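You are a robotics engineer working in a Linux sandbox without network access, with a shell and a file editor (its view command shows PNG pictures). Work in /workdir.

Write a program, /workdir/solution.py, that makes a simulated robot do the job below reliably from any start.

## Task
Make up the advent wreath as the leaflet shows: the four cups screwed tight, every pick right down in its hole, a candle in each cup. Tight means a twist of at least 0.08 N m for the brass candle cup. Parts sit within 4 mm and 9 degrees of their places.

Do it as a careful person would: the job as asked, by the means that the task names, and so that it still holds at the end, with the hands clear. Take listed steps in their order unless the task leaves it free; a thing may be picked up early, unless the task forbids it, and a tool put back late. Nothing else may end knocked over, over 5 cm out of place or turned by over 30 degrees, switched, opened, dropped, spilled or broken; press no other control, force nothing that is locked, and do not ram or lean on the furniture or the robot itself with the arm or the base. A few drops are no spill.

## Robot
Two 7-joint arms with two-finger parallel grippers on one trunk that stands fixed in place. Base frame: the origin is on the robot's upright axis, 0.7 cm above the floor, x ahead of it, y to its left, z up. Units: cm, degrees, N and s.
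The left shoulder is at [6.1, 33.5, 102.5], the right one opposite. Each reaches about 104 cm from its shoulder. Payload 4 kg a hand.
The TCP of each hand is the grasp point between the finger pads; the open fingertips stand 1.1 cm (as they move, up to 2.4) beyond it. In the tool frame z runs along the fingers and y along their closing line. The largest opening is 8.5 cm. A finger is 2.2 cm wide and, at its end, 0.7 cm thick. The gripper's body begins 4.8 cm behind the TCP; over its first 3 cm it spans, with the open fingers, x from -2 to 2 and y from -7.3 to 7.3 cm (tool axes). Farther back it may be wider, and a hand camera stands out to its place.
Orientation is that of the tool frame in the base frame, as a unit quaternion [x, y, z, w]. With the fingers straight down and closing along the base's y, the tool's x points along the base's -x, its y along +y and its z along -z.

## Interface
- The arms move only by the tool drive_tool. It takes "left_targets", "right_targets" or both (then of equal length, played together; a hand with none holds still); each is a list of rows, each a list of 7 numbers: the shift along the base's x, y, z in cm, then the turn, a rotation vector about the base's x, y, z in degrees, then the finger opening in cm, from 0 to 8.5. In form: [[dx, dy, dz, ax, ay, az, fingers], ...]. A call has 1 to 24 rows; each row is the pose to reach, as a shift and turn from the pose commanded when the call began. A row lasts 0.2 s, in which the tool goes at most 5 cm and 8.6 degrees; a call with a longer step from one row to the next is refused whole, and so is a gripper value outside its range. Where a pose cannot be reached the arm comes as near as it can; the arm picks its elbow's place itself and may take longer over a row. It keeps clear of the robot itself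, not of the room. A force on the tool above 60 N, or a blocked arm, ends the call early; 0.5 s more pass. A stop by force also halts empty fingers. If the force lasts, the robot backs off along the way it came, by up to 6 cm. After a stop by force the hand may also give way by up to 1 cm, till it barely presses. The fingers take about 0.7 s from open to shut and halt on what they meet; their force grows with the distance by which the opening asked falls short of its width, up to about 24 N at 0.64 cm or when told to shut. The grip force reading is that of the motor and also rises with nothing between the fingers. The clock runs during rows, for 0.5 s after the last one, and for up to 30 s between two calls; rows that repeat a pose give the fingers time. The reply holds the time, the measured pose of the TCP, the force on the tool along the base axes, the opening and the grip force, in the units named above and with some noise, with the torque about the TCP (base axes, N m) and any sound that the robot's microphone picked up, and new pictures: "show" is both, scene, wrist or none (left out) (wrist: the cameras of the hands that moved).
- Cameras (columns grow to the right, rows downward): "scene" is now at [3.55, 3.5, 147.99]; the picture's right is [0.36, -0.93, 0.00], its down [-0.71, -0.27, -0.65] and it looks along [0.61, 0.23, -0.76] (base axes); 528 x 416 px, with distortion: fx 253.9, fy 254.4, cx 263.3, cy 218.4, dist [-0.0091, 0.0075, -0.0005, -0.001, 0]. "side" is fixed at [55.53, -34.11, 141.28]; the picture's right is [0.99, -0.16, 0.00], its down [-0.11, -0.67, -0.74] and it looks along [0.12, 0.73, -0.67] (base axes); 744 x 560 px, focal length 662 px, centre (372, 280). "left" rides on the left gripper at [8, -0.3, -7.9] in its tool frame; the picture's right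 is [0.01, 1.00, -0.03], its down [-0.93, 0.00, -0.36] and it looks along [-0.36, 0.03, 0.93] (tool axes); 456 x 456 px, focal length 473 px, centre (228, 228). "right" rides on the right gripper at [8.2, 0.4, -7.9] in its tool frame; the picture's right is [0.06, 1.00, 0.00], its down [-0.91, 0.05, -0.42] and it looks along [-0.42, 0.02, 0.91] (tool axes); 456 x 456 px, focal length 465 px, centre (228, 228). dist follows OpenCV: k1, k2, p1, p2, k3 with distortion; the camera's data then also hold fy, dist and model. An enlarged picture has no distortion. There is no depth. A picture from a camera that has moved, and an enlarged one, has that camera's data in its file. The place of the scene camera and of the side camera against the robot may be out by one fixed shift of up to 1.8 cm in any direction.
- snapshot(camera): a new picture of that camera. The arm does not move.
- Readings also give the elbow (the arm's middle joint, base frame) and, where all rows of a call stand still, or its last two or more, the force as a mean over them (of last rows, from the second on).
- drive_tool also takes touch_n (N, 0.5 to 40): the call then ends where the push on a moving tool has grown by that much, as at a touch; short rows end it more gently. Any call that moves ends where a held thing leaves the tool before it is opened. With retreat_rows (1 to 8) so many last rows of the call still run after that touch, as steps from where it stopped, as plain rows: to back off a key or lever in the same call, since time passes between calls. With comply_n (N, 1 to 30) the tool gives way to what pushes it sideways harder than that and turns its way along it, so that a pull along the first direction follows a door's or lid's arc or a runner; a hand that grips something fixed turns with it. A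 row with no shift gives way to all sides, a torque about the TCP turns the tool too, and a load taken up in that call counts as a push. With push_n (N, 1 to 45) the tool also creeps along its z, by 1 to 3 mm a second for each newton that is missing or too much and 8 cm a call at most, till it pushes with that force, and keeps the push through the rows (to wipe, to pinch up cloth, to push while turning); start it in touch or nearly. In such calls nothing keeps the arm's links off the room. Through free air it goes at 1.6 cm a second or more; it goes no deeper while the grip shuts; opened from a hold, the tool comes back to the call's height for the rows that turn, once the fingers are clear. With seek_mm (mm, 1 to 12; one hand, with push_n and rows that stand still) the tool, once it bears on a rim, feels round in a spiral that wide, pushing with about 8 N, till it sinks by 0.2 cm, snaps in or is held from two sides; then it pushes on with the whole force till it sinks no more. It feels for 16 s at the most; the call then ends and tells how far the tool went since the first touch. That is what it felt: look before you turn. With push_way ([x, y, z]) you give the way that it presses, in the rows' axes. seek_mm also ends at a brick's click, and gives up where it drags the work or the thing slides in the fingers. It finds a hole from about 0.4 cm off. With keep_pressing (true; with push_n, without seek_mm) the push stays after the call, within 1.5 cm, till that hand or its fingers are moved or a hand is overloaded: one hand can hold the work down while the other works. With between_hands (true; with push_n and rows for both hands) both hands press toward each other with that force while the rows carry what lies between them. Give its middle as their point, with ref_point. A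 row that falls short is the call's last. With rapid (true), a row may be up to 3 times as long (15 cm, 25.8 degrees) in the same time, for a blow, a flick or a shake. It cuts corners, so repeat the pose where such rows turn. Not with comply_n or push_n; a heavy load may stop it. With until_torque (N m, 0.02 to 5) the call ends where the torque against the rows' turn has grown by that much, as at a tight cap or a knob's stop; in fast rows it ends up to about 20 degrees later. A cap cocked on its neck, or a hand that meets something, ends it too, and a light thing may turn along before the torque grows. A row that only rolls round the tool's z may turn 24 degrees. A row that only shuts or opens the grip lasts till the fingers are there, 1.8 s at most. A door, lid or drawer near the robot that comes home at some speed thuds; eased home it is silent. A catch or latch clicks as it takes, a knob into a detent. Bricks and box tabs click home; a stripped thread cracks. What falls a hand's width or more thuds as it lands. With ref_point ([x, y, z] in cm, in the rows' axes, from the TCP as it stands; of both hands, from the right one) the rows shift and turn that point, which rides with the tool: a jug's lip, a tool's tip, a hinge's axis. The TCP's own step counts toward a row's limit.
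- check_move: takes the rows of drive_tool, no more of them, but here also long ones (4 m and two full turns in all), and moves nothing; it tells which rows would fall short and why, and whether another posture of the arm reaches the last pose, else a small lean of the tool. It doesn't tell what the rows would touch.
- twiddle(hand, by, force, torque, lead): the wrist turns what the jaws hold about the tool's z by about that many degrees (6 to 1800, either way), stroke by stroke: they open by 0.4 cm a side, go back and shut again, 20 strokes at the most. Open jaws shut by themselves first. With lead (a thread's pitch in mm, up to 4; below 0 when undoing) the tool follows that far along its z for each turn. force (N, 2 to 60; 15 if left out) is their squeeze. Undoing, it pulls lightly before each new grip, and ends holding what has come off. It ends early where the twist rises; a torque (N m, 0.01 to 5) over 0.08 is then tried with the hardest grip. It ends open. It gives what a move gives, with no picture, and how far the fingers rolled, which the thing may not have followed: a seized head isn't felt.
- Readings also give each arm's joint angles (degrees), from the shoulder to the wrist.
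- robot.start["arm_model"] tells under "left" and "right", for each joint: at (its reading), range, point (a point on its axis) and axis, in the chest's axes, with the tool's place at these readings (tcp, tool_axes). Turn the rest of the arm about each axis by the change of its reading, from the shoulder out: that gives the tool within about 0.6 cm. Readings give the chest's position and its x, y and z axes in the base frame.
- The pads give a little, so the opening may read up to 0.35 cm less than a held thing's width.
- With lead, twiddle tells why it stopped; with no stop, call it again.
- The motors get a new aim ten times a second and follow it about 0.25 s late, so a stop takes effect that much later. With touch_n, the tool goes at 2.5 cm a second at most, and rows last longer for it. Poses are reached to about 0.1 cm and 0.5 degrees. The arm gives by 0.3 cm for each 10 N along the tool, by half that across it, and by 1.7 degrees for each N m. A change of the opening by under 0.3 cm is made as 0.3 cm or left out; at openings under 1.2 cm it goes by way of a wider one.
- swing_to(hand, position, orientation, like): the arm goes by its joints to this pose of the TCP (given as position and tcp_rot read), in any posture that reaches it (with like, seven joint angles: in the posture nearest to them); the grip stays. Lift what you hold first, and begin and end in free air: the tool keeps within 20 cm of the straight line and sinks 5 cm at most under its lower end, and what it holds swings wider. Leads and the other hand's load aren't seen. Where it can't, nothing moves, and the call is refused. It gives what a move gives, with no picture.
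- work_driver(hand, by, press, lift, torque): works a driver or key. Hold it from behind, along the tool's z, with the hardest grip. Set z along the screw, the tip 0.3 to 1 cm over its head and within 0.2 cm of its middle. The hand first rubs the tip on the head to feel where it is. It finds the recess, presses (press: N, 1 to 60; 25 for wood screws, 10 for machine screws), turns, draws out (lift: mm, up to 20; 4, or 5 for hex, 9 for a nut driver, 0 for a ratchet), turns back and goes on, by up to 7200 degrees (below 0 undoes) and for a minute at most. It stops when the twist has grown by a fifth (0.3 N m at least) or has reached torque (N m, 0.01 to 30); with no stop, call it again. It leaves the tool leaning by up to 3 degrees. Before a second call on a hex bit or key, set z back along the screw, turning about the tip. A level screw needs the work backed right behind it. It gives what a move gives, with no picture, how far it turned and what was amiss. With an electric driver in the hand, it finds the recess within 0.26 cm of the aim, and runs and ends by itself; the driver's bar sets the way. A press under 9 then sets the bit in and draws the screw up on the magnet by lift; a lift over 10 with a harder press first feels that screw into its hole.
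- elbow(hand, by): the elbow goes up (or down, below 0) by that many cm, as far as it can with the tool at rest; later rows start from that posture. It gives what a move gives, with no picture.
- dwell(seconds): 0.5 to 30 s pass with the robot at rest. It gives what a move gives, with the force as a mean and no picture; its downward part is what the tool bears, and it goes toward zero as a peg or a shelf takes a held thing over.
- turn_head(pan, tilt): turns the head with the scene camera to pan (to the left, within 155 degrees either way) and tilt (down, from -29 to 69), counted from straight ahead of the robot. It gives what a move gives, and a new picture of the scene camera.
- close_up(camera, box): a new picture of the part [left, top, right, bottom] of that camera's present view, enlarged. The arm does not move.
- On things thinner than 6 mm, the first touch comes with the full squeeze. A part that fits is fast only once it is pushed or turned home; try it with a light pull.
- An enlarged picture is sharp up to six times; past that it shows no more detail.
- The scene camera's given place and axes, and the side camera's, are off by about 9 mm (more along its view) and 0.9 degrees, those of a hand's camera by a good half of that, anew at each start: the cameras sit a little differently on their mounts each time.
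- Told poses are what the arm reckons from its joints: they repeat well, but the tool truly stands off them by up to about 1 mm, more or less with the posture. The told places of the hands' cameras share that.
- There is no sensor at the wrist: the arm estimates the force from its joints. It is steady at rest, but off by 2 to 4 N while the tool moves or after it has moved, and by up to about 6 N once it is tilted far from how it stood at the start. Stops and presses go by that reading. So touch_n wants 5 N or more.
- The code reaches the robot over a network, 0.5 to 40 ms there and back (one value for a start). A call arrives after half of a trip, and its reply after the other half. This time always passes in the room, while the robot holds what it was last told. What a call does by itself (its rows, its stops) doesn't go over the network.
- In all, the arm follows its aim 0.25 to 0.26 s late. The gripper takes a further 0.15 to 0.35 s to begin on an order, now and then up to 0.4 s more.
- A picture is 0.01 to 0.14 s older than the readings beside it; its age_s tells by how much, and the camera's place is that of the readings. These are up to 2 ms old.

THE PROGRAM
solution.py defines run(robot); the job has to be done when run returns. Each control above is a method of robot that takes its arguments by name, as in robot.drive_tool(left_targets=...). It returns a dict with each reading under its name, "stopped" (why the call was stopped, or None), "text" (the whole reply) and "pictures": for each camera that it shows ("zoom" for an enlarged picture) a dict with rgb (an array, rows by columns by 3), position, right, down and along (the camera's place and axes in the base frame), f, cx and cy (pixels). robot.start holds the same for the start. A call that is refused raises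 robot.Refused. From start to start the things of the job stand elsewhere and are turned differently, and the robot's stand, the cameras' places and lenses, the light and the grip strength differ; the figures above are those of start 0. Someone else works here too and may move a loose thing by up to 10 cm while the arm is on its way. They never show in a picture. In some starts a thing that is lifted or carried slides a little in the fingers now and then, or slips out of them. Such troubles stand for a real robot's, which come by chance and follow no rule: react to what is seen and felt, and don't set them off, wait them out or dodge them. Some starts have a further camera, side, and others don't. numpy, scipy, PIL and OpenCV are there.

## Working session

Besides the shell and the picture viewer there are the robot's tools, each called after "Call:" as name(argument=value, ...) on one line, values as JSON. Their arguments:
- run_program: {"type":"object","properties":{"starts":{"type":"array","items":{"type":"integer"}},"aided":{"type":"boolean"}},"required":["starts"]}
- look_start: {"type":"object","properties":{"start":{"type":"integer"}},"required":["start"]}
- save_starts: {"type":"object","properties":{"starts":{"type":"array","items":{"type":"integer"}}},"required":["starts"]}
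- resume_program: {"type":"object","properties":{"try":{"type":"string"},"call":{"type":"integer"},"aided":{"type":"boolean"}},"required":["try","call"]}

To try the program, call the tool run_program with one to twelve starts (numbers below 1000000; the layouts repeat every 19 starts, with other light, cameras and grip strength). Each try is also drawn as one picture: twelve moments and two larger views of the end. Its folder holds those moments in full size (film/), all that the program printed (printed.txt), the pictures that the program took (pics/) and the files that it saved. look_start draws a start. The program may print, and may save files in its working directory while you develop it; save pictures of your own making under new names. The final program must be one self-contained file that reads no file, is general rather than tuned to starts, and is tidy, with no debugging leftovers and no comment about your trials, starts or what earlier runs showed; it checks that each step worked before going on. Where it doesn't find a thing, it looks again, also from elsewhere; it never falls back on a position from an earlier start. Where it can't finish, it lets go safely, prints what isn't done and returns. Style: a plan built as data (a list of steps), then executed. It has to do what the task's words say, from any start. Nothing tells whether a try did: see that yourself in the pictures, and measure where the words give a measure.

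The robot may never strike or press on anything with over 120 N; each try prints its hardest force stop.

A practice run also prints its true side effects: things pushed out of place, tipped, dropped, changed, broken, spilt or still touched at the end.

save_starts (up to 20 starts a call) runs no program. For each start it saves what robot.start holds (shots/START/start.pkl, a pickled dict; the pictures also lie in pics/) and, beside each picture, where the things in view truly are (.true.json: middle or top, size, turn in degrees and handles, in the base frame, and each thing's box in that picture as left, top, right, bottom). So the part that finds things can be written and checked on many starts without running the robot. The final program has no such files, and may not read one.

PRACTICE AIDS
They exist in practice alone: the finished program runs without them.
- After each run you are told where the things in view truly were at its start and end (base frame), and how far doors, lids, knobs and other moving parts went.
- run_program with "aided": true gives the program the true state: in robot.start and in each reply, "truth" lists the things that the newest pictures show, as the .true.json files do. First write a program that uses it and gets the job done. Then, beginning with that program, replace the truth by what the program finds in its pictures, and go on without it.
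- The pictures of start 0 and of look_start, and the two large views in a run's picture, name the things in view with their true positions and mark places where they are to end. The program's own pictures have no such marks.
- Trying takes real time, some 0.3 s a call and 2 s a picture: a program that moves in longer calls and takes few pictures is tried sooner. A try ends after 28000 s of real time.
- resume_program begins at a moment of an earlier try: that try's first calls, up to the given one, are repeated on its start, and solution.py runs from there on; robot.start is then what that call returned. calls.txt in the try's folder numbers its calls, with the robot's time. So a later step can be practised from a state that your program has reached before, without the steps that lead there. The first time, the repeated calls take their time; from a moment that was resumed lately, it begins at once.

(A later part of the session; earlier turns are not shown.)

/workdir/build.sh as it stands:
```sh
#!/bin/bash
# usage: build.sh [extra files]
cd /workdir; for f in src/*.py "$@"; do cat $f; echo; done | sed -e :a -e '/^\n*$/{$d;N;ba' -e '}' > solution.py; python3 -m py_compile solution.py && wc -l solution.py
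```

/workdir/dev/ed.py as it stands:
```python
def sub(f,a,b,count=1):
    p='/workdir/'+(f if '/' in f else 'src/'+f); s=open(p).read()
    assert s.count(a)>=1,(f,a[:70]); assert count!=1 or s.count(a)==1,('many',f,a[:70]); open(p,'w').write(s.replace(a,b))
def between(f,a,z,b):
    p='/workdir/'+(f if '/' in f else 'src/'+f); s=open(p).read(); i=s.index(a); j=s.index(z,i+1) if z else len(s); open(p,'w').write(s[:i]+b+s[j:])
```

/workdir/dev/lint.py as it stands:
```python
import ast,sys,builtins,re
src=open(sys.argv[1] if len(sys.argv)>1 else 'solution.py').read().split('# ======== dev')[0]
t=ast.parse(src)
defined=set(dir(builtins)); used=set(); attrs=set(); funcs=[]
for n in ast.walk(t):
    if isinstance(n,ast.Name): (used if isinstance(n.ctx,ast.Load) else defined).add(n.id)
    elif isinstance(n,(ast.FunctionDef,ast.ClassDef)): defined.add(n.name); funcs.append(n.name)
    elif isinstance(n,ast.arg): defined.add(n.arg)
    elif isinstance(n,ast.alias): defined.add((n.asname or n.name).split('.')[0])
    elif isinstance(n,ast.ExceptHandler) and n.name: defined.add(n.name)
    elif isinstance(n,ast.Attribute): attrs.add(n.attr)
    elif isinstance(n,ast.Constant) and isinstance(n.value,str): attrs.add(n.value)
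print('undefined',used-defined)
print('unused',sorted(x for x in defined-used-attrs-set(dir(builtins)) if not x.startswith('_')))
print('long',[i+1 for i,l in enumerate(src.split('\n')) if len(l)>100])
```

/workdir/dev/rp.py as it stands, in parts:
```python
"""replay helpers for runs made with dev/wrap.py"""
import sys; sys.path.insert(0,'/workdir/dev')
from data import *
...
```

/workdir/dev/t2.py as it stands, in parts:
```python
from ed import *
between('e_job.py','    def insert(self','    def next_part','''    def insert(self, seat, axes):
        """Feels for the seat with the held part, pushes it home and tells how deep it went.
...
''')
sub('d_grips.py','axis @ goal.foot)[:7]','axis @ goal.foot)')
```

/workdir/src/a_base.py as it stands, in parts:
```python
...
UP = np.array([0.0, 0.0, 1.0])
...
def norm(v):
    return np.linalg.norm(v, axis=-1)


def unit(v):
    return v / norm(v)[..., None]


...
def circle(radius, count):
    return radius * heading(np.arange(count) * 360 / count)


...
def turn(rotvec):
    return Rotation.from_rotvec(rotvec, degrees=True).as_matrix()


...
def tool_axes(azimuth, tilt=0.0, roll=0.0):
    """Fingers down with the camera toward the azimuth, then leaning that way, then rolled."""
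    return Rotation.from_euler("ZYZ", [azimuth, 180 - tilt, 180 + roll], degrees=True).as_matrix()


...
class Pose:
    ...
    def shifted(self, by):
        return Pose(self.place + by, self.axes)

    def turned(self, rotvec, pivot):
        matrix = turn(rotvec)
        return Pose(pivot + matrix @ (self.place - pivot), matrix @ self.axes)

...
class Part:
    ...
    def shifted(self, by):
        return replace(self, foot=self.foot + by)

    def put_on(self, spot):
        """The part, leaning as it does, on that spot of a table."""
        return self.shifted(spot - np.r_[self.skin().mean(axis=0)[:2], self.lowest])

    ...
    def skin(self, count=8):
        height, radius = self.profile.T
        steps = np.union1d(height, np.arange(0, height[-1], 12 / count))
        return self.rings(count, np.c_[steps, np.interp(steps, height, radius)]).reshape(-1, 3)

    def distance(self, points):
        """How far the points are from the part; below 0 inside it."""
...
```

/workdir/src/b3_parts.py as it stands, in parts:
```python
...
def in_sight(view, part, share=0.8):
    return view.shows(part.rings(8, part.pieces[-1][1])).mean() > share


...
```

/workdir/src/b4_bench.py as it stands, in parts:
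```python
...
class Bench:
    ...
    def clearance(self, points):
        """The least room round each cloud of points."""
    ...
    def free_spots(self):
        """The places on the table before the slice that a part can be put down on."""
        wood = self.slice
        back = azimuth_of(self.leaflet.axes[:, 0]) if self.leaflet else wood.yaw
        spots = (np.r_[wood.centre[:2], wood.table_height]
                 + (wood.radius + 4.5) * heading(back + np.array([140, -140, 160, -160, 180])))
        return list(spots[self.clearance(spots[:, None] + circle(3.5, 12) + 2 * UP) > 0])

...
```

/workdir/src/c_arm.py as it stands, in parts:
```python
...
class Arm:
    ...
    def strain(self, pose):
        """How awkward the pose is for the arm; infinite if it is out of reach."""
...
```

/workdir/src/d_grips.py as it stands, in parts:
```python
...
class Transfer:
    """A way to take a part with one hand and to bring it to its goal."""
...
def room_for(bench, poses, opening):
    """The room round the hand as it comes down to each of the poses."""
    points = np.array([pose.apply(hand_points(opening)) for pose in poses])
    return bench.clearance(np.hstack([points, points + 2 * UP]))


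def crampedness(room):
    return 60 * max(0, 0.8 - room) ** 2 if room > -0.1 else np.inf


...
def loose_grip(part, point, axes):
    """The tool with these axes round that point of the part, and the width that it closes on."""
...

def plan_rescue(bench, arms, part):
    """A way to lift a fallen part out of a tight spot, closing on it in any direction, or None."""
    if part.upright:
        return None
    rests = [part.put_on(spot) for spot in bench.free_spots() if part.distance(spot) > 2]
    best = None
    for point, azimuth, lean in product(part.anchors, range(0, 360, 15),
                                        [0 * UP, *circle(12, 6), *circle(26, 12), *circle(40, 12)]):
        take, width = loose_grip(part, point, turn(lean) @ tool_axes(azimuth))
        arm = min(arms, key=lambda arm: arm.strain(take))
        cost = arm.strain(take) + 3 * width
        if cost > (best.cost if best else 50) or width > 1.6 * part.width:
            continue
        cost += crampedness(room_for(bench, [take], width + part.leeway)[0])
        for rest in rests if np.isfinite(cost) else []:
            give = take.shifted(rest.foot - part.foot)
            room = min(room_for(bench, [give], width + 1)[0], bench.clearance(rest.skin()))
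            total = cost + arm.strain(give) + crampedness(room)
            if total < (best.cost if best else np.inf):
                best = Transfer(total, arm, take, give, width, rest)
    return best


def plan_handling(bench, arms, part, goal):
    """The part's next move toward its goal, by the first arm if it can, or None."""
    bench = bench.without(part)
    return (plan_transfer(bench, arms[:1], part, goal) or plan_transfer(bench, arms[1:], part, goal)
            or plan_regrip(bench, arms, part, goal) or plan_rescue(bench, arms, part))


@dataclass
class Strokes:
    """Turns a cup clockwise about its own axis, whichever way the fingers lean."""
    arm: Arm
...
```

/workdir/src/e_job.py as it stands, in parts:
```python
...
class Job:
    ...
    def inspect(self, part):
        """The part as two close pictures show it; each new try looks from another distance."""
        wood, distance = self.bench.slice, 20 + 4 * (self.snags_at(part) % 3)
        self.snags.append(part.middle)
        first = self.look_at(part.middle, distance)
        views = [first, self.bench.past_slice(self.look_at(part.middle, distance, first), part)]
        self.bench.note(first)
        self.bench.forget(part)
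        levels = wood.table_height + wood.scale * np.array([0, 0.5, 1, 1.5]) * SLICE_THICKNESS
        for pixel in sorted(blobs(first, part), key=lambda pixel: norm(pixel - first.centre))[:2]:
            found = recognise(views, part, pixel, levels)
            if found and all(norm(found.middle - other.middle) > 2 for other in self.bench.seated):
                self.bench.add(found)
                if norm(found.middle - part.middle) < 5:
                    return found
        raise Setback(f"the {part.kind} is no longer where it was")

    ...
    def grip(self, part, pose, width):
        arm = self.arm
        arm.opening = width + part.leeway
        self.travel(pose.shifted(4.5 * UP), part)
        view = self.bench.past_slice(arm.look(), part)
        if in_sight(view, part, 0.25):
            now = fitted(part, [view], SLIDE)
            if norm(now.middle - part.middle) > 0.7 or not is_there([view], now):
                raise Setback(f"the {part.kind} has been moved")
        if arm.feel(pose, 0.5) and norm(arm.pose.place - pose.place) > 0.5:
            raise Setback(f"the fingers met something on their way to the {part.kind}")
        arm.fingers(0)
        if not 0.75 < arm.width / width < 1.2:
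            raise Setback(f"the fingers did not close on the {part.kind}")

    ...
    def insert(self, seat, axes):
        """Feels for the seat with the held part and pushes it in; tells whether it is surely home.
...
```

View /workdir/v/f23.png

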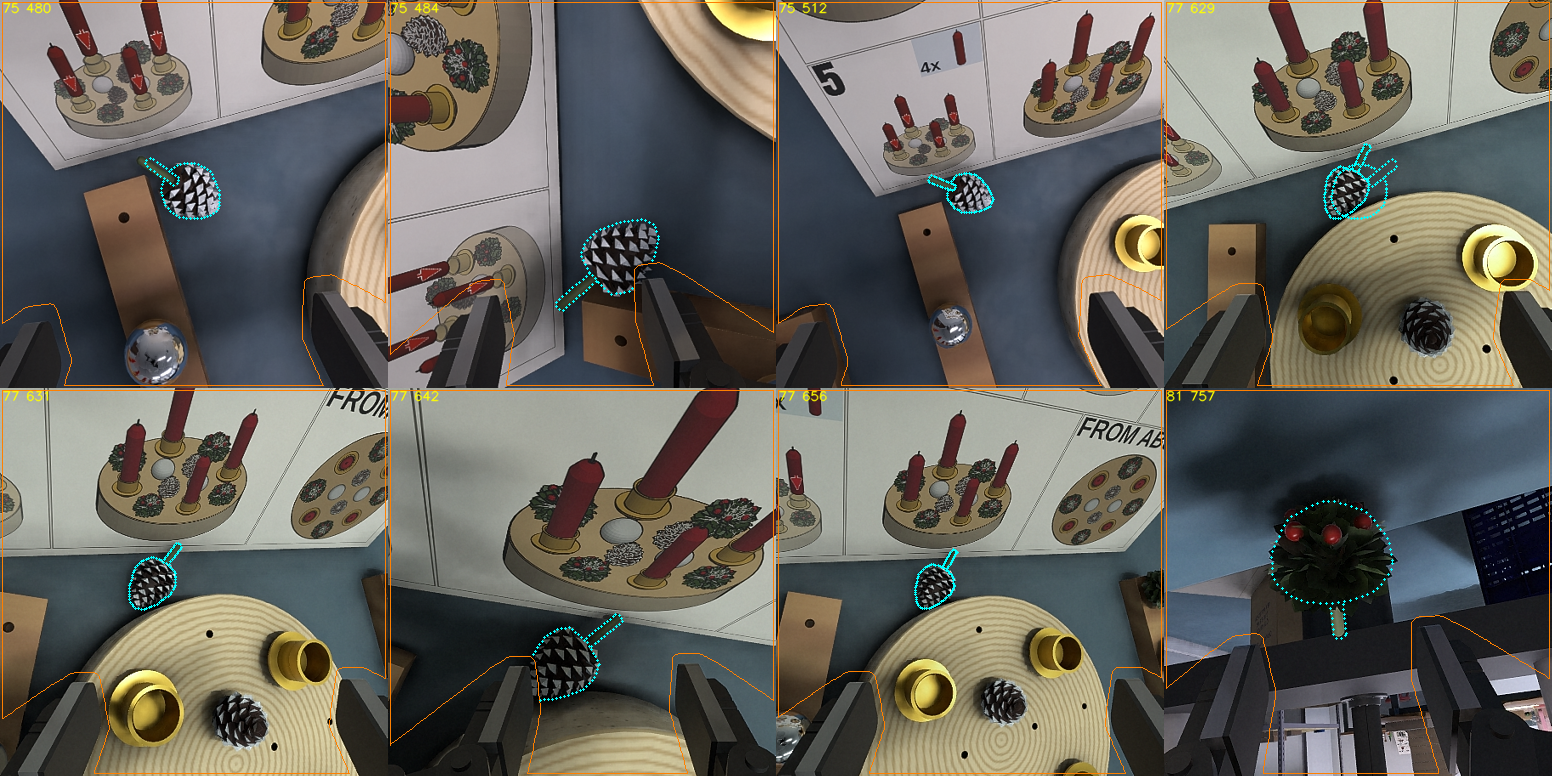

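```bash
cd /workdir/dev; cat > /tmp/p4.py <<'EOF'
import sys; sys.path.insert(0,'/workdir/dev')
from ed import *
sub('e_job.py','if not 0.75 < arm.width / width < 1.2:','if not 0.75 * part.width < arm.width < 1.2 * width:')
sub('e_job.py','if in_sight(view, part, 0.25):','if part.upright and in_sight(view, part, 0.25):')
sub('e_job.py','if norm(found.middle - part.middle) < 5:','if norm(found.middle - part.middle) < 7:')
between('d_grips.py','def plan_rescue(','def plan_handling(','''def plan_rescue(bench, arms, part):
    """A way to lift a fallen part out of a tight spot, closing on it in any direction, or None.

    It is put down with its top toward the robot, as far as that can be done."""
    if part.upright:
        return None
    rests = []
    for spot, angle in product(bench.free_spots(), range(-180, 180, 30)):
        rest = replace(part, axis=turn(angle * UP) @ part.axis).put_on(spot)
        if part.distance(spot) > 2 and bench.clearance(rest.skin()) > 0.3:
            rests.append((10 + 10 * rest.axis[:2] @ unit(spot[:2]), angle, rest))
    rests.sort(key=lambda option: option[0])
    best = None
    for point, azimuth, lean in product(part.anchors, range(0, 360, 15),
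                                        [0 * UP, *circle(12, 6), *circle(26, 12), *circle(40, 12)]):
        take, width = loose_grip(part, point, turn(lean) @ tool_axes(azimuth))
        arm = min(arms, key=lambda arm: arm.strain(take))
        cost = arm.strain(take) + 3 * width
        if cost > (best.cost if best else 50) or width > 1.6 * part.width:
            continue
        cost += crampedness(room_for(bench, [take], width + part.leeway)[0])
        for askew, angle, rest in rests:
            if cost + askew >= (best.cost if best else np.inf):
                break
            give = take.turned(angle * UP, part.foot).shifted(rest.foot - part.foot)
            total = (cost + askew + arm.strain(give)
                     + crampedness(room_for(bench, [give], width + 1)[0]))
            if total < (best.cost if best else np.inf):
                best = Transfer(total, arm, take, give, width, rest)
    return best


''')
EOF
python3 /tmp/p4.py; cd ..; ./build.sh; python3 dev/lint.py; cd dev; (time timeout 3000 python3 t_rec.py 2 boxwood cone ball) > /tmp/rec.txt 2>&1; cat /tmp/rec.txt | cut -c1-150 | head -30
```

```text
1822 solution.py
undefined set()
unused ['run']
long []
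Still running in the background as job /tmp/bash_jobs.1000/bffd57b577b5 (pid 9426).
```

```bash
cut -c1-150 /tmp/rec.txt | head -24
```

```text
cup []
ball [(('ok', 1), 13), (('ok', 2), 22), (('ok', 3), 5)]
cone [(('none', 0), 4), (('ok', 1), 8), (('ok', 2), 22), (('ok', 3), 6)]
boxwood [(('ok', 1), 18), (('ok', 2), 48), (('ok', 3), 16)]
candle []
cone 0 none 0 /014_start8 333 [  8. -10.  -4.] 119@-129
cone 180 none 0 014_start17 456 [  8. -11.  -3.] 90@40
cone 180 none 0 /014_start5 429 [ -1. -15.  -3.] 119@-157
cone 180 none 0 /014_start9 444 [  4. -13.  -3.] 90@7

real	10m15.336s
user	19m40.300s
sys	0m0.809s
```

```bash
cd /workdir && ./build.sh dev/wrap.py dev/drops.py
```

```text
1913 solution.py
```

Call:
run_program(starts=[75,77,81,85,87,93], aided=true)

```text
start 75: the program ran to its end; ended at 2437 s after 1225 calls; force stops 0; side effects: none; picture: runs/024_start75/film.png
truly, at the start (base frame, cm): large birch slice middle [72.4, 18.4, 76.1], turned -81.0 degrees; tall red candle middle [50.2, 44.3, 79.1], turned -179.0 degrees; tall red candle middle [56.7, 46.2, 79.1], turned 9.0 degrees; tall red candle middle [63.1, 48.1, 79.1], turned 93.0 degrees; tall red candle middle [69.5, 49.9, 79.1], turned -127.0 degrees; silver ball pick middle [58.7, 34.9, 76.5], turned 128.0 degrees; boxwood pick middle [60.1, -0.1, 76.5], turned 27.0 degrees; frosted cone pick middle [65.2, 36.4, 76.8], turned 42.0 degrees; boxwood pick middle [67.5, 0.8, 76.5], turned -170.0 degrees; silver ball pick middle [71.8, 37.9, 76.5], turned -147.0 degrees; boxwood pick middle [74.9, 1.7, 76.5], turned -158.0 degrees; frosted cone pick middle [78.3, 39.4, 76.8], turned -153.0 degrees; boxwood pick middle [82.3, 2.5, 76.5], turned -88.0 degrees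; brass candle cup middle [51.0, 30.0, 74.8], turned -101.0 degrees; brass candle cup middle [55.1, 19.8, 74.8], turned -50.0 degrees; brass candle cup middle [57.7, 12.7, 74.8], turned -93.0 degrees
truly, at the end (base frame, cm): large birch slice middle [72.5, 18.4, 76.1], turned -82.0 degrees; tall red candle middle [78.3, 14.0, 84.5], turned 145.0 degrees; tall red candle middle [76.9, 24.3, 84.5], turned -18.0 degrees; tall red candle middle [66.7, 22.9, 84.5], turned 161.0 degrees; tall red candle middle [68.1, 12.7, 84.5], turned -163.0 degrees; silver ball pick middle [72.1, 21.4, 78.8], turned 47.0 degrees; boxwood pick middle [64.5, 17.4, 78.8], turned 88.0 degrees; frosted cone pick middle [69.5, 18.1, 79.1], turned -130.0 degrees; boxwood pick middle [80.4, 19.5, 78.8], turned -171.0 degrees; silver ball pick middle [72.9, 15.5, 78.8], turned 175.0 degrees; boxwood pick middle [71.4, 26.4, 78.8], turned 174.0 degrees; frosted cone pick middle [75.5, 18.9, 79.1], turned -158.0 degrees; boxwood pick middle [73.6, 10.5, 78.8], turned -107.0 degrees; brass candle cup middle [76.9, 24.2, 79.6], turned 36.0 degrees; brass candle cup middle [66.7, 22.9, 79.6], turned -164.0 degrees; brass candle cup middle [68.1, 12.7, 79.6], turned 62.0 degrees
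152 cup slipped out of the fingers
316 cup slipped out of the fingers
423 cone slipped out of the fingers
500 ball has slid in the fingers
521 ball has slid in the fingers
542 ball has slid in the fingers
670 ball at -90 degrees does not go in
713 ball slipped out of the fingers
812 ball at 90 degrees may not be right down
894 boxwood slipped out of the fingers
1039 boxwood at 180 degrees may not be right down
1115 candle slipped out of the fingers
1158 candle slipped out of the fingers
1198 The wreath is made up.
real 1701 cpu 149

start 77: the program ran to its end; ended at 2507 s after 1266 calls; force stops 0; side effects: none; picture: runs/024_start77/film.png
truly, at the start (base frame, cm): large birch slice middle [69.7, 11.6, 76.3], turned -85.0 degrees; tall red candle middle [54.2, 38.9, 79.5], turned -104.0 degrees; tall red candle middle [61.2, 38.3, 79.5], turned 57.0 degrees; tall red candle middle [68.2, 37.6, 79.5], turned 166.0 degrees; tall red candle middle [75.2, 37.0, 79.5], turned -149.0 degrees; silver ball pick middle [59.9, 29.4, 76.7], turned -64.0 degrees; boxwood pick middle [56.3, -13.8, 76.7], turned -93.0 degrees; frosted cone pick middle [66.7, 27.7, 77.0], turned 49.0 degrees; boxwood pick middle [64.1, -13.1, 76.7], turned -132.0 degrees; silver ball pick middle [73.5, 25.9, 76.7], turned -75.0 degrees; boxwood pick middle [71.9, -12.4, 76.7], turned 36.0 degrees; frosted cone pick middle [80.3, 24.1, 77.0], turned -95.0 degrees; boxwood pick middle [79.7, -11.7, 76.7], turned -174.0 degrees; brass candle cup middle [53.7, 24.1, 75.0], turned -82.0 degrees; brass candle cup middle [53.4, 15.2, 75.0], turned -81.0 degrees; brass candle cup middle [56.5, 5.1, 75.0], turned -100.0 degrees
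truly, at the end (base frame, cm): large birch slice middle [69.8, 11.7, 76.3], turned -86.0 degrees; tall red candle middle [75.5, 6.7, 85.1], turned -131.0 degrees; tall red candle middle [74.7, 17.5, 85.1], turned 27.0 degrees; tall red candle middle [63.9, 16.7, 85.1], turned 138.0 degrees; tall red candle middle [64.7, 5.9, 85.1], turned -175.0 degrees; silver ball pick middle [69.5, 14.8, 79.2], turned 132.0 degrees; boxwood pick middle [78.2, 12.3, 79.2], turned -84.0 degrees; frosted cone pick middle [66.7, 11.6, 79.5], turned -71.0 degrees; boxwood pick middle [69.1, 20.1, 79.2], turned -150.0 degrees; silver ball pick middle [70.0, 8.6, 79.2], turned 159.0 degrees; boxwood pick middle [61.3, 11.1, 79.2], turned 19.0 degrees; frosted cone pick middle [72.9, 11.9, 79.5], turned -102.0 degrees; boxwood pick middle [70.3, 3.3, 79.2], turned -119.0 degrees; brass candle cup middle [64.7, 5.9, 80.0], turned 95.0 degrees; brass candle cup middle [74.8, 17.5, 80.0], turned 114.0 degrees; brass candle cup middle [64.0, 16.7, 80.0], turned 73.0 degrees
55 cup slipped out of the fingers
310 cup slipped out of the fingers
559 cone slipped out of the fingers
579 cone has slid in the fingers
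602 cone has slid in the fingers
642 cone is no longer where it was
757 cone at 180 degrees may not be right down
781 ball slipped out of the fingers
920 boxwood slipped out of the fingers
941 boxwood has slid in the fingers
1010 boxwood has slid in the fingers
1033 boxwood has slid in the fingers
1106 boxwood at 180 degrees may not be right down
1183 candle slipped out of the fingers
1245 The wreath is made up.
real 1770 cpu 186

start 81: the program ran to its end; ended at 1876 s after 954 calls; force stops 0; side effects: none; picture: runs/024_start81/film.png
truly, at the start (base frame, cm): large birch slice middle [69.1, -6.7, 76.5], turned -95.0 degrees; tall red candle middle [57.0, 17.5, 79.7], turned 83.0 degrees; tall red candle middle [63.4, 20.2, 79.7], turned -34.0 degrees; tall red candle middle [69.7, 22.9, 79.7], turned -122.0 degrees; tall red candle middle [76.1, 25.6, 79.7], turned -105.0 degrees; silver ball pick middle [58.7, 11.2, 77.0], turned -61.0 degrees; boxwood pick middle [57.2, -28.4, 77.0], turned 75.0 degrees; frosted cone pick middle [65.5, 12.5, 77.3], turned -47.0 degrees; boxwood pick middle [64.7, -26.7, 77.0], turned 20.0 degrees; silver ball pick middle [74.5, 9.5, 76.4], turned -139.0 degrees; boxwood pick middle [72.2, -25.0, 77.0], turned 53.0 degrees; frosted cone pick middle [79.0, 15.2, 77.3], turned -50.0 degrees; boxwood pick middle [79.7, -23.3, 77.0], turned 121.0 degrees; brass candle cup middle [51.5, 3.7, 75.3], turned -81.0 degrees; brass candle cup middle [54.8, -6.3, 75.3], turned -94.0 degrees; brass candle cup middle [52.7, -16.4, 75.3], turned 158.0 degrees
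truly, at the end (base frame, cm): large birch slice middle [69.2, -6.7, 76.5], turned -95.0 degrees; tall red candle middle [74.0, -12.5, 85.2], turned 47.0 degrees; tall red candle middle [74.9, -1.9, 85.2], turned -43.0 degrees; tall red candle middle [63.5, -11.5, 85.2], turned -157.0 degrees; tall red candle middle [64.5, -0.9, 85.2], turned -133.0 degrees; silver ball pick middle [69.0, -9.8, 79.4], turned -115.0 degrees; boxwood pick middle [77.5, -7.5, 79.4], turned 103.0 degrees; frosted cone pick middle [66.2, -6.5, 79.7], turned -169.0 degrees; boxwood pick middle [70.0, 1.5, 79.4], turned 64.0 degrees; silver ball pick middle [69.5, -3.7, 79.4], turned 143.0 degrees; boxwood pick middle [68.5, -15.0, 79.4], turned 134.0 degrees; frosted cone pick middle [72.2, -7.0, 79.7], turned -58.0 degrees; boxwood pick middle [61.0, -6.0, 79.4], turned 111.0 degrees; brass candle cup middle [64.4, -1.0, 80.2], turned -167.0 degrees; brass candle cup middle [74.0, -12.5, 80.2], turned 171.0 degrees; brass candle cup middle [75.0, -1.9, 80.2], turned 125.0 degrees
49 cup has been moved
68 cup slipped out of the fingers
314 cup slipped out of the fingers
504 cone slipped out of the fingers
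583 cone at 180 degrees may not be right down
599 ball is no longer where it was
642 ball slipped out of the fingers
653 ball is no longer where it was
705 ball at 90 degrees may not be right down
775 boxwood at 90 degrees may not be right down
943 The wreath is made up.
real 1327 cpu 117

start 85: the program ran to its end; ended at 1741 s after 1006 calls; force stops 0; side effects: aw cup2 on the floor; picture: runs/024_start85/film.png
truly, at the start (base frame, cm): large birch slice middle [72.8, 24.0, 77.8], turned -87.0 degrees; tall red candle middle [53.7, 45.0, 81.1], turned 89.0 degrees; tall red candle middle [60.1, 48.4, 81.1], turned -100.0 degrees; tall red candle middle [66.5, 51.7, 81.1], turned 79.0 degrees; tall red candle middle [72.9, 55.1, 81.1], turned 31.0 degrees; silver ball pick middle [56.7, 36.5, 78.3], turned -130.0 degrees; boxwood pick middle [63.8, 3.0, 78.3], turned -147.0 degrees; frosted cone pick middle [63.2, 39.7, 78.6], turned 8.0 degrees; boxwood pick middle [71.6, 5.0, 78.3], turned -145.0 degrees; silver ball pick middle [69.7, 42.9, 78.3], turned 64.0 degrees; boxwood pick middle [79.4, 7.1, 78.3], turned -88.0 degrees; frosted cone pick middle [76.2, 46.1, 78.6], turned 139.0 degrees; boxwood pick middle [87.2, 9.1, 78.3], turned 110.0 degrees; brass candle cup middle [53.1, 31.1, 76.5], turned -54.0 degrees; brass candle cup middle [53.1, 23.3, 76.5], turned 57.0 degrees; brass candle cup middle [57.2, 16.6, 76.5], turned 60.0 degrees
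truly, at the end (base frame, cm): large birch slice middle [72.9, 23.9, 77.8], turned -88.0 degrees; tall red candle middle [53.7, 45.0, 81.1], turned 89.0 degrees; tall red candle middle [60.1, 48.4, 81.1], turned -100.0 degrees; tall red candle middle [66.5, 51.7, 81.1], turned 79.0 degrees; tall red candle middle [72.9, 55.1, 81.1], turned 31.0 degrees; silver ball pick middle [56.7, 36.5, 78.3], turned -130.0 degrees; boxwood pick middle [63.8, 3.0, 78.3], turned -147.0 degrees; frosted cone pick middle [63.2, 39.7, 78.6], turned 8.0 degrees; boxwood pick middle [71.6, 5.0, 78.3], turned -145.0 degrees; silver ball pick middle [69.7, 42.9, 78.3], turned 64.0 degrees; boxwood pick middle [79.4, 7.1, 78.3], turned -88.0 degrees; frosted cone pick middle [76.2, 46.1, 78.6], turned 139.0 degrees; boxwood pick middle [87.2, 9.1, 78.3], turned 110.0 degrees; brass candle cup middle [78.2, 29.7, 81.7], turned -31.0 degrees; brass candle cup middle [78.6, 18.6, 81.7], turned 88.0 degrees; brass candle cup middle [-2.2, -82.9, 2.5], turned 32.0 degrees
162 cup has slid in the fingers
184 cup slipped out of the fingers
218 cup slipped out of the fingers
490 cup at -135 degrees may not be right down
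623 place: no cup is to be found
664 place: no cup is to be found
705 place: no cup is to be found
746 place: no cup is to be found
787 place: no cup is to be found
828 place: no cup is to be found
869 place: no cup is to be found
913 place: no cup is to be found
957 place: no cup is to be found
998 place: no cup is to be found
999 Not done: place the cup at 135 degrees
real 1185 cpu 178

start 87: the program ran to its end; ended at 292 s after 135 calls; force stops 0; side effects: none; picture: runs/024_start87/film.png
truly, at the start (base frame, cm): large birch slice middle [75.9, 14.9, 76.6], turned -88.0 degrees; tall red candle middle [53.2, 42.9, 79.9], turned -133.0 degrees; tall red candle middle [60.4, 42.6, 79.9], turned 56.0 degrees; tall red candle middle [67.7, 42.2, 79.9], turned -90.0 degrees; tall red candle middle [74.9, 41.9, 79.9], turned 98.0 degrees; silver ball pick middle [54.1, 30.9, 77.0], turned 29.0 degrees; boxwood pick middle [64.0, -7.8, 77.0], turned -38.0 degrees; frosted cone pick middle [61.3, 31.4, 77.3], turned -155.0 degrees; boxwood pick middle [71.8, -5.7, 77.0], turned -152.0 degrees; silver ball pick middle [68.6, 31.9, 77.0], turned 85.0 degrees; boxwood pick middle [79.6, -3.5, 77.0], turned -14.0 degrees; frosted cone pick middle [75.8, 32.4, 77.3], turned 141.0 degrees; boxwood pick middle [87.4, -1.4, 77.0], turned -108.0 degrees; brass candle cup middle [54.2, 23.1, 75.2], turned -165.0 degrees; brass candle cup middle [56.8, 14.9, 75.2], turned -84.0 degrees; brass candle cup middle [56.7, 8.1, 75.2], turned 97.0 degrees
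truly, at the end (base frame, cm): large birch slice middle [75.9, 14.9, 76.6], turned -88.0 degrees; tall red candle middle [53.2, 42.9, 79.9], turned -133.0 degrees; tall red candle middle [60.4, 42.6, 79.9], turned 56.0 degrees; tall red candle middle [67.7, 42.2, 79.9], turned -90.0 degrees; tall red candle middle [74.9, 41.9, 79.9], turned 98.0 degrees; silver ball pick middle [54.1, 30.9, 77.0], turned 29.0 degrees; boxwood pick middle [64.0, -7.8, 77.0], turned -38.0 degrees; frosted cone pick middle [61.3, 31.4, 77.3], turned -155.0 degrees; boxwood pick middle [71.8, -5.7, 77.0], turned -152.0 degrees; silver ball pick middle [68.6, 31.9, 77.0], turned 85.0 degrees; boxwood pick middle [79.6, -3.5, 77.0], turned -14.0 degrees; frosted cone pick middle [75.8, 32.4, 77.3], turned 141.0 degrees; boxwood pick middle [87.4, -1.4, 77.0], turned -108.0 degrees; brass candle cup middle [54.2, 23.1, 75.2], turned -165.0 degrees; brass candle cup middle [56.8, 14.9, 75.2], turned -84.0 degrees; brass candle cup middle [56.7, 8.1, 75.2], turned 97.0 degrees
16 gauge_slice: the pictures of the slice do not agree
29 gauge_slice: the pictures of the slice do not agree
42 gauge_slice: the pictures of the slice do not agree
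55 gauge_slice: the pictures of the slice do not agree
68 gauge_slice: the pictures of the slice do not agree
81 gauge_slice: the pictures of the slice do not agree
95 gauge_slice: the pictures of the slice do not agree
108 gauge_slice: the pictures of the slice do not agree
121 gauge_slice: the pictures of the slice do not agree
134 gauge_slice: the pictures of the slice do not agree
135 Not done: gauge_slice left
real 153 cpu 12

start 93: the program ran to its end; ended at 2282 s after 1176 calls; force stops 0; side effects: aw inner1 on the floor; picture: runs/024_start93/film.png
truly, at the start (base frame, cm): large birch slice middle [68.8, -1.1, 77.6], turned -25.0 degrees; tall red candle middle [43.7, 13.9, 80.8], turned 134.0 degrees; tall red candle middle [45.7, 20.6, 80.8], turned -102.0 degrees; tall red candle middle [47.7, 27.2, 80.8], turned 29.0 degrees; tall red candle middle [49.7, 33.8, 80.8], turned -178.0 degrees; silver ball pick middle [46.3, 3.8, 78.1], turned -1.0 degrees; boxwood pick middle [72.3, -23.3, 78.1], turned 42.0 degrees; frosted cone pick middle [50.0, 9.6, 78.4], turned -166.0 degrees; boxwood pick middle [78.3, -18.4, 78.1], turned 162.0 degrees; silver ball pick middle [57.7, 11.5, 77.5], turned 152.0 degrees; boxwood pick middle [84.3, -13.5, 78.1], turned -105.0 degrees; frosted cone pick middle [57.4, 21.4, 78.4], turned -73.0 degrees; boxwood pick middle [90.3, -8.7, 78.1], turned 26.0 degrees; brass candle cup middle [50.7, -4.8, 76.3], turned -39.0 degrees; brass candle cup middle [54.5, -9.6, 76.3], turned -39.0 degrees; brass candle cup middle [59.9, -13.9, 76.3], turned -33.0 degrees
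truly, at the end (base frame, cm): large birch slice middle [68.6, -1.2, 77.6], turned -25.0 degrees; tall red candle middle [43.7, 13.9, 80.8], turned 134.0 degrees; tall red candle middle [45.7, 20.6, 80.8], turned -102.0 degrees; tall red candle middle [47.7, 27.2, 80.8], turned 29.0 degrees; tall red candle middle [49.7, 33.8, 80.8], turned -178.0 degrees; silver ball pick middle [46.2, 3.5, 78.1], turned -1.0 degrees; boxwood pick middle [72.3, -23.3, 78.1], turned 42.0 degrees; frosted cone pick middle [39.8, 34.9, 2.6], turned -1.0 degrees; boxwood pick middle [78.3, -18.4, 78.1], turned 162.0 degrees; silver ball pick middle [57.7, 11.5, 77.5], turned 152.0 degrees; boxwood pick middle [84.3, -13.5, 78.1], turned -105.0 degrees; frosted cone pick middle [56.1, -10.3, 76.2], turned 30.0 degrees; boxwood pick middle [90.3, -8.7, 78.1], turned 26.0 degrees; brass candle cup middle [71.2, -8.3, 81.3], turned -103.0 degrees; brass candle cup middle [75.7, 1.3, 81.3], turned 22.0 degrees; brass candle cup middle [66.0, 5.8, 81.3], turned 32.0 degrees
54 cup slipped out of the fingers
67 cup has been moved
277 cup slipped out of the fingers
329 cup slipped out of the fingers
348 cup has slid in the fingers
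368 cup slipped out of the fingers
402 cup has slid in the fingers
520 cup at 135 degrees may not be right down
546 cup is no longer where it was
636 cone slipped out of the fingers
743 cone slipped out of the fingers
798 cone has slid in the fingers
821 fingers met something on their way to the cone
833 cone is no longer where it was
883 fingers met something on their way to the cone
992 fingers met something on their way to the cone
1045 fingers met something on their way to the cone
1098 fingers met something on their way to the cone
1151 fingers met something on their way to the cone
1155 Not done: place the cone at 0 degrees
real 1619 cpu 275
```

```bash
cd /workdir && ls && ls runs | tail -30 && cat runs/024_start87/printed.txt | head -60 && cat src/b2_slice.py
```

```text
__pycache__
build.sh
dev
last.sh
mont.py
pics
runs
shots
solution.py
src
start0
summ.py
v
021_start78
021_start80
021_start83
021_start86
021_start88
021_start89
021_start91
021_start92
021_start94
021_start95
021_start96
021_start98
022_start75
022_start76
022_start77
022_start79
022_start81
022_start82
023_start75
023_start76
023_start77
023_start81
023_start84
023_start85
024_start75
024_start77
024_start81
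024_start85
024_start87
024_start93
16 gauge_slice: the pictures of the slice do not agree
29 gauge_slice: the pictures of the slice do not agree
42 gauge_slice: the pictures of the slice do not agree
55 gauge_slice: the pictures of the slice do not agree
68 gauge_slice: the pictures of the slice do not agree
81 gauge_slice: the pictures of the slice do not agree
95 gauge_slice: the pictures of the slice do not agree
108 gauge_slice: the pictures of the slice do not agree
121 gauge_slice: the pictures of the slice do not agree
134 gauge_slice: the pictures of the slice do not agree
135 Not done: gauge_slice left
real 153 cpu 12
# ---------------------------------------------------------------- seeing the slice
def warm_patches(view):
    """The pixels of the largest wood-coloured patches."""
    warmth = np.float32(view.rgb[..., 0]) - view.rgb[..., 2]
    small = cv2.resize(warmth, None, fx=0.25, fy=0.25, interpolation=cv2.INTER_AREA)
    patches = blurred(small, 0.01 * view.focal) - blurred(small, 0.05 * view.focal)
    return 4 * peaks(patches, 0.025 * view.focal, 3) + 1.5


def dark_dots(view, diameter):
    """The middles of dark spots, about that many pixels wide, on plain wood."""
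    grey = blurred(view.rgb[..., 0], 0.08 * diameter)
    ground = cv2.medianBlur(np.uint8(grey), int(3.5 * diameter) | 1) + 1.0
    shade = np.float32(grey / ground)
    _, labels, stats, middles = cv2.connectedComponentsWithStats(np.uint8(shade < 0.6))
    dots = []
    for label in np.nonzero(abs(np.log(stats[:, 4] / (0.6 * diameter ** 2))) < 1.1)[0]:
        rim = middles[label] + circle(0.95 * diameter + 1.5, 24)[:, :2]
        around, colour = sample(grey, rim), sample(view.rgb, rim).mean(axis=0)
        rows, columns = np.nonzero(cv2.dilate(np.uint8(labels == label), disc(5)))
        across = around[:12] * around[12:]
        plain = around.min() > 0.35 * around.max() and across.min() > 0.5 * across.max()
        if plain and colour[0] > 1.05 * colour[2] and view.clear[rows, columns].all():
            weight = ramp(shade[rows, columns], 0.75, 0.3)
            dots.append(np.average(np.c_[columns, rows], axis=0, weights=weight))
    return np.reshape(dots, (-1, 2))


def as_complex(points):
    return points[..., 0] + 1j * points[..., 1]


def pattern_fits(seen, pattern, alike=True):
    """Each way to lay two points of a flat pattern on two seen points, turning and scaling it.

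    Points are complex numbers. Returns, for each way, the pattern's origin, its factor
    and how many of its points then lie on a seen one that is alike."""
    first, second = np.triu_indices(len(seen), 1)
    one, other = np.nonzero(1 - np.eye(len(pattern)))
    factor = np.divide.outer(seen[first] - seen[second], pattern[one] - pattern[other])
    origin = (seen[first, None] - factor * pattern[one]).ravel()
    factor = factor.ravel()
    gaps = abs((origin[:, None] + np.outer(factor, pattern))[..., None] - seen)
    misses = gaps.min(axis=-1, where=alike, initial=np.inf) / abs(factor)[:, None]
    return origin, factor, ramp(misses, 0.6, 0.1).sum(axis=1)


def spot_slice(view, near):
    """The slice, told by its eight holes and taken to be of nominal size, or None."""
    dots = dark_dots(view, 2 * HOLE_RADIUS * view.pixels_per_cm(near))[:40]
    seen = as_complex(view.on_level(dots, near[2]))
    origin, factor, hits = pattern_fits(seen, as_complex(Slice(np.zeros(3), 0.0, 1.0).holes))
    hits[abs(np.log(abs(factor))) > 0.35] = 0
    if hits.max(initial=0) < 6:
        return None
    origin, factor = origin[hits.argmax()], factor[hits.argmax()]
    offset = np.array([origin.real, origin.imag, near[2]]) - view.pose.place
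    return Slice(view.pose.place + offset / abs(factor), np.degrees(np.angle(factor)), 1.0)


def sight_holes(view, guess):
    """Which holes of the bare slice show at which pixels: (numbers, pixels), or None."""
    spotted = spot_slice(view, guess.centre)
    if spotted is None:
        return None
    holes = replace(spotted, yaw=guess.yaw + wrap(spotted.yaw - guess.yaw, 90.0)).holes
    resolution = view.pixels_per_cm(guess.centre)
    dots = dark_dots(view, 2 * HOLE_RADIUS * resolution)
    gaps = norm(view.project(holes)[:, None] - dots)
    numbers = np.nonzero(gaps.min(axis=1) < 0.5 * resolution)[0]
    return numbers, dots[gaps.argmin(axis=1)[numbers]]


def adjust(sightings, guess):
    """Fits the slice and the camera's true seat on its hand to holes seen from several sides.

    Returns the slice, the camera's correction and the pixels of misfit that are left."""
    def unpack(x):
        return Slice(x[:3], x[3], x[4]), Pose(x[5:8], turn(x[8:]))

    def misfit(x):
        wood, correction = unpack(x)
        errors = [replace(view, pose=view.pose @ correction).project(wood.holes[numbers]) - pixels
                  for view, numbers, pixels in sightings]
        return np.concatenate([np.vstack(errors).ravel(), x[5:], [10 * (x[4] - 1)]])

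    start = np.r_[guess.centre, guess.yaw, guess.scale, np.zeros(6)]
    fit = least_squares(misfit, start, loss="soft_l1", x_scale="jac")
    return (*unpack(fit.x), np.percentile(abs(fit.fun), 90))


def wood_colour(views, wood):
    points = np.vstack([wood.centre + circle(wood.scale * r, 120) for r in (4, 5, 6, 9.7)])
    return np.median(np.vstack([sample(view.rgb, view.project(points))[view.shows(points)]
                                for view in views]), axis=0)


def realigned(wood, marks, seen, alike, focus):
    """The slice, moved so that its marks lie on seen points, and how many of them then do.

    The marks near the focus count most."""
    marks, seen, focus = (as_complex(points - wood.centre) for points in (marks, seen, focus))
    origin, factor, hits = pattern_fits(seen, marks, alike)
    hits[(abs(abs(factor) - 1) > 0.05) | (abs(np.angle(factor)) > np.pi / 4) | (hits < 2.7)] = 0
    pairs = alike & (abs(marks[:, None] - seen) < 0.8)
    if hits.max(initial=0) > pairs.sum():
        moved = origin[hits.argmax()] + factor[hits.argmax()] * marks
        pairs = alike & (abs(moved[:, None] - seen) < 0.8)
    if not pairs.any():
        return wood, 0
    marks, seen = marks[pairs.nonzero()[0]], seen[pairs.nonzero()[1]]
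    angle = np.angle(1 + np.vdot(marks - marks.mean(), seen - seen.mean()))
    shift = np.average(seen - np.exp(1j * angle) * marks, weights=1 / (4 + abs(marks - focus) ** 2))
    centre = wood.centre + [shift.real, shift.imag, 0]
    return Slice(centre, wood.yaw + np.degrees(angle), wood.scale), len(marks)


def find_leaflet(views, wood):
    """The middle of the leaflet's lower edge, with the x axis pointing away from the slice."""
    azimuths = azimuth_of(wood.centre) + np.arange(-90, 90, 2.0)
    back = heading(azimuths)[:, None, None]
    points = (np.r_[wood.centre[:2], wood.table_height]
              + np.arange(wood.radius + 1, 30, 0.5)[:, None, None] * back
              + np.arange(-34, 35, 2.0)[:, None] * np.cross(UP, back))
    edge = sum(view.shows(points) * (view.amount("paper", points + 0.7 * back) - 0.2
                                     - view.amount("paper", points - 0.7 * back)) for view in views)
    count = int(LEAFLET_WIDTH / 2)
    totals = np.lib.stride_tricks.sliding_window_view(edge, count, axis=-1).sum(axis=-1)
    totals -= 0.5 * abs(np.linspace(-1, 1, totals.shape[-1]))
    i, j, k = np.unravel_index(totals.argmax(), totals.shape)
    if totals.max() < 4:
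        return None
    return Pose(points[i, j, k + count // 2], turn(azimuths[i] * UP))
```

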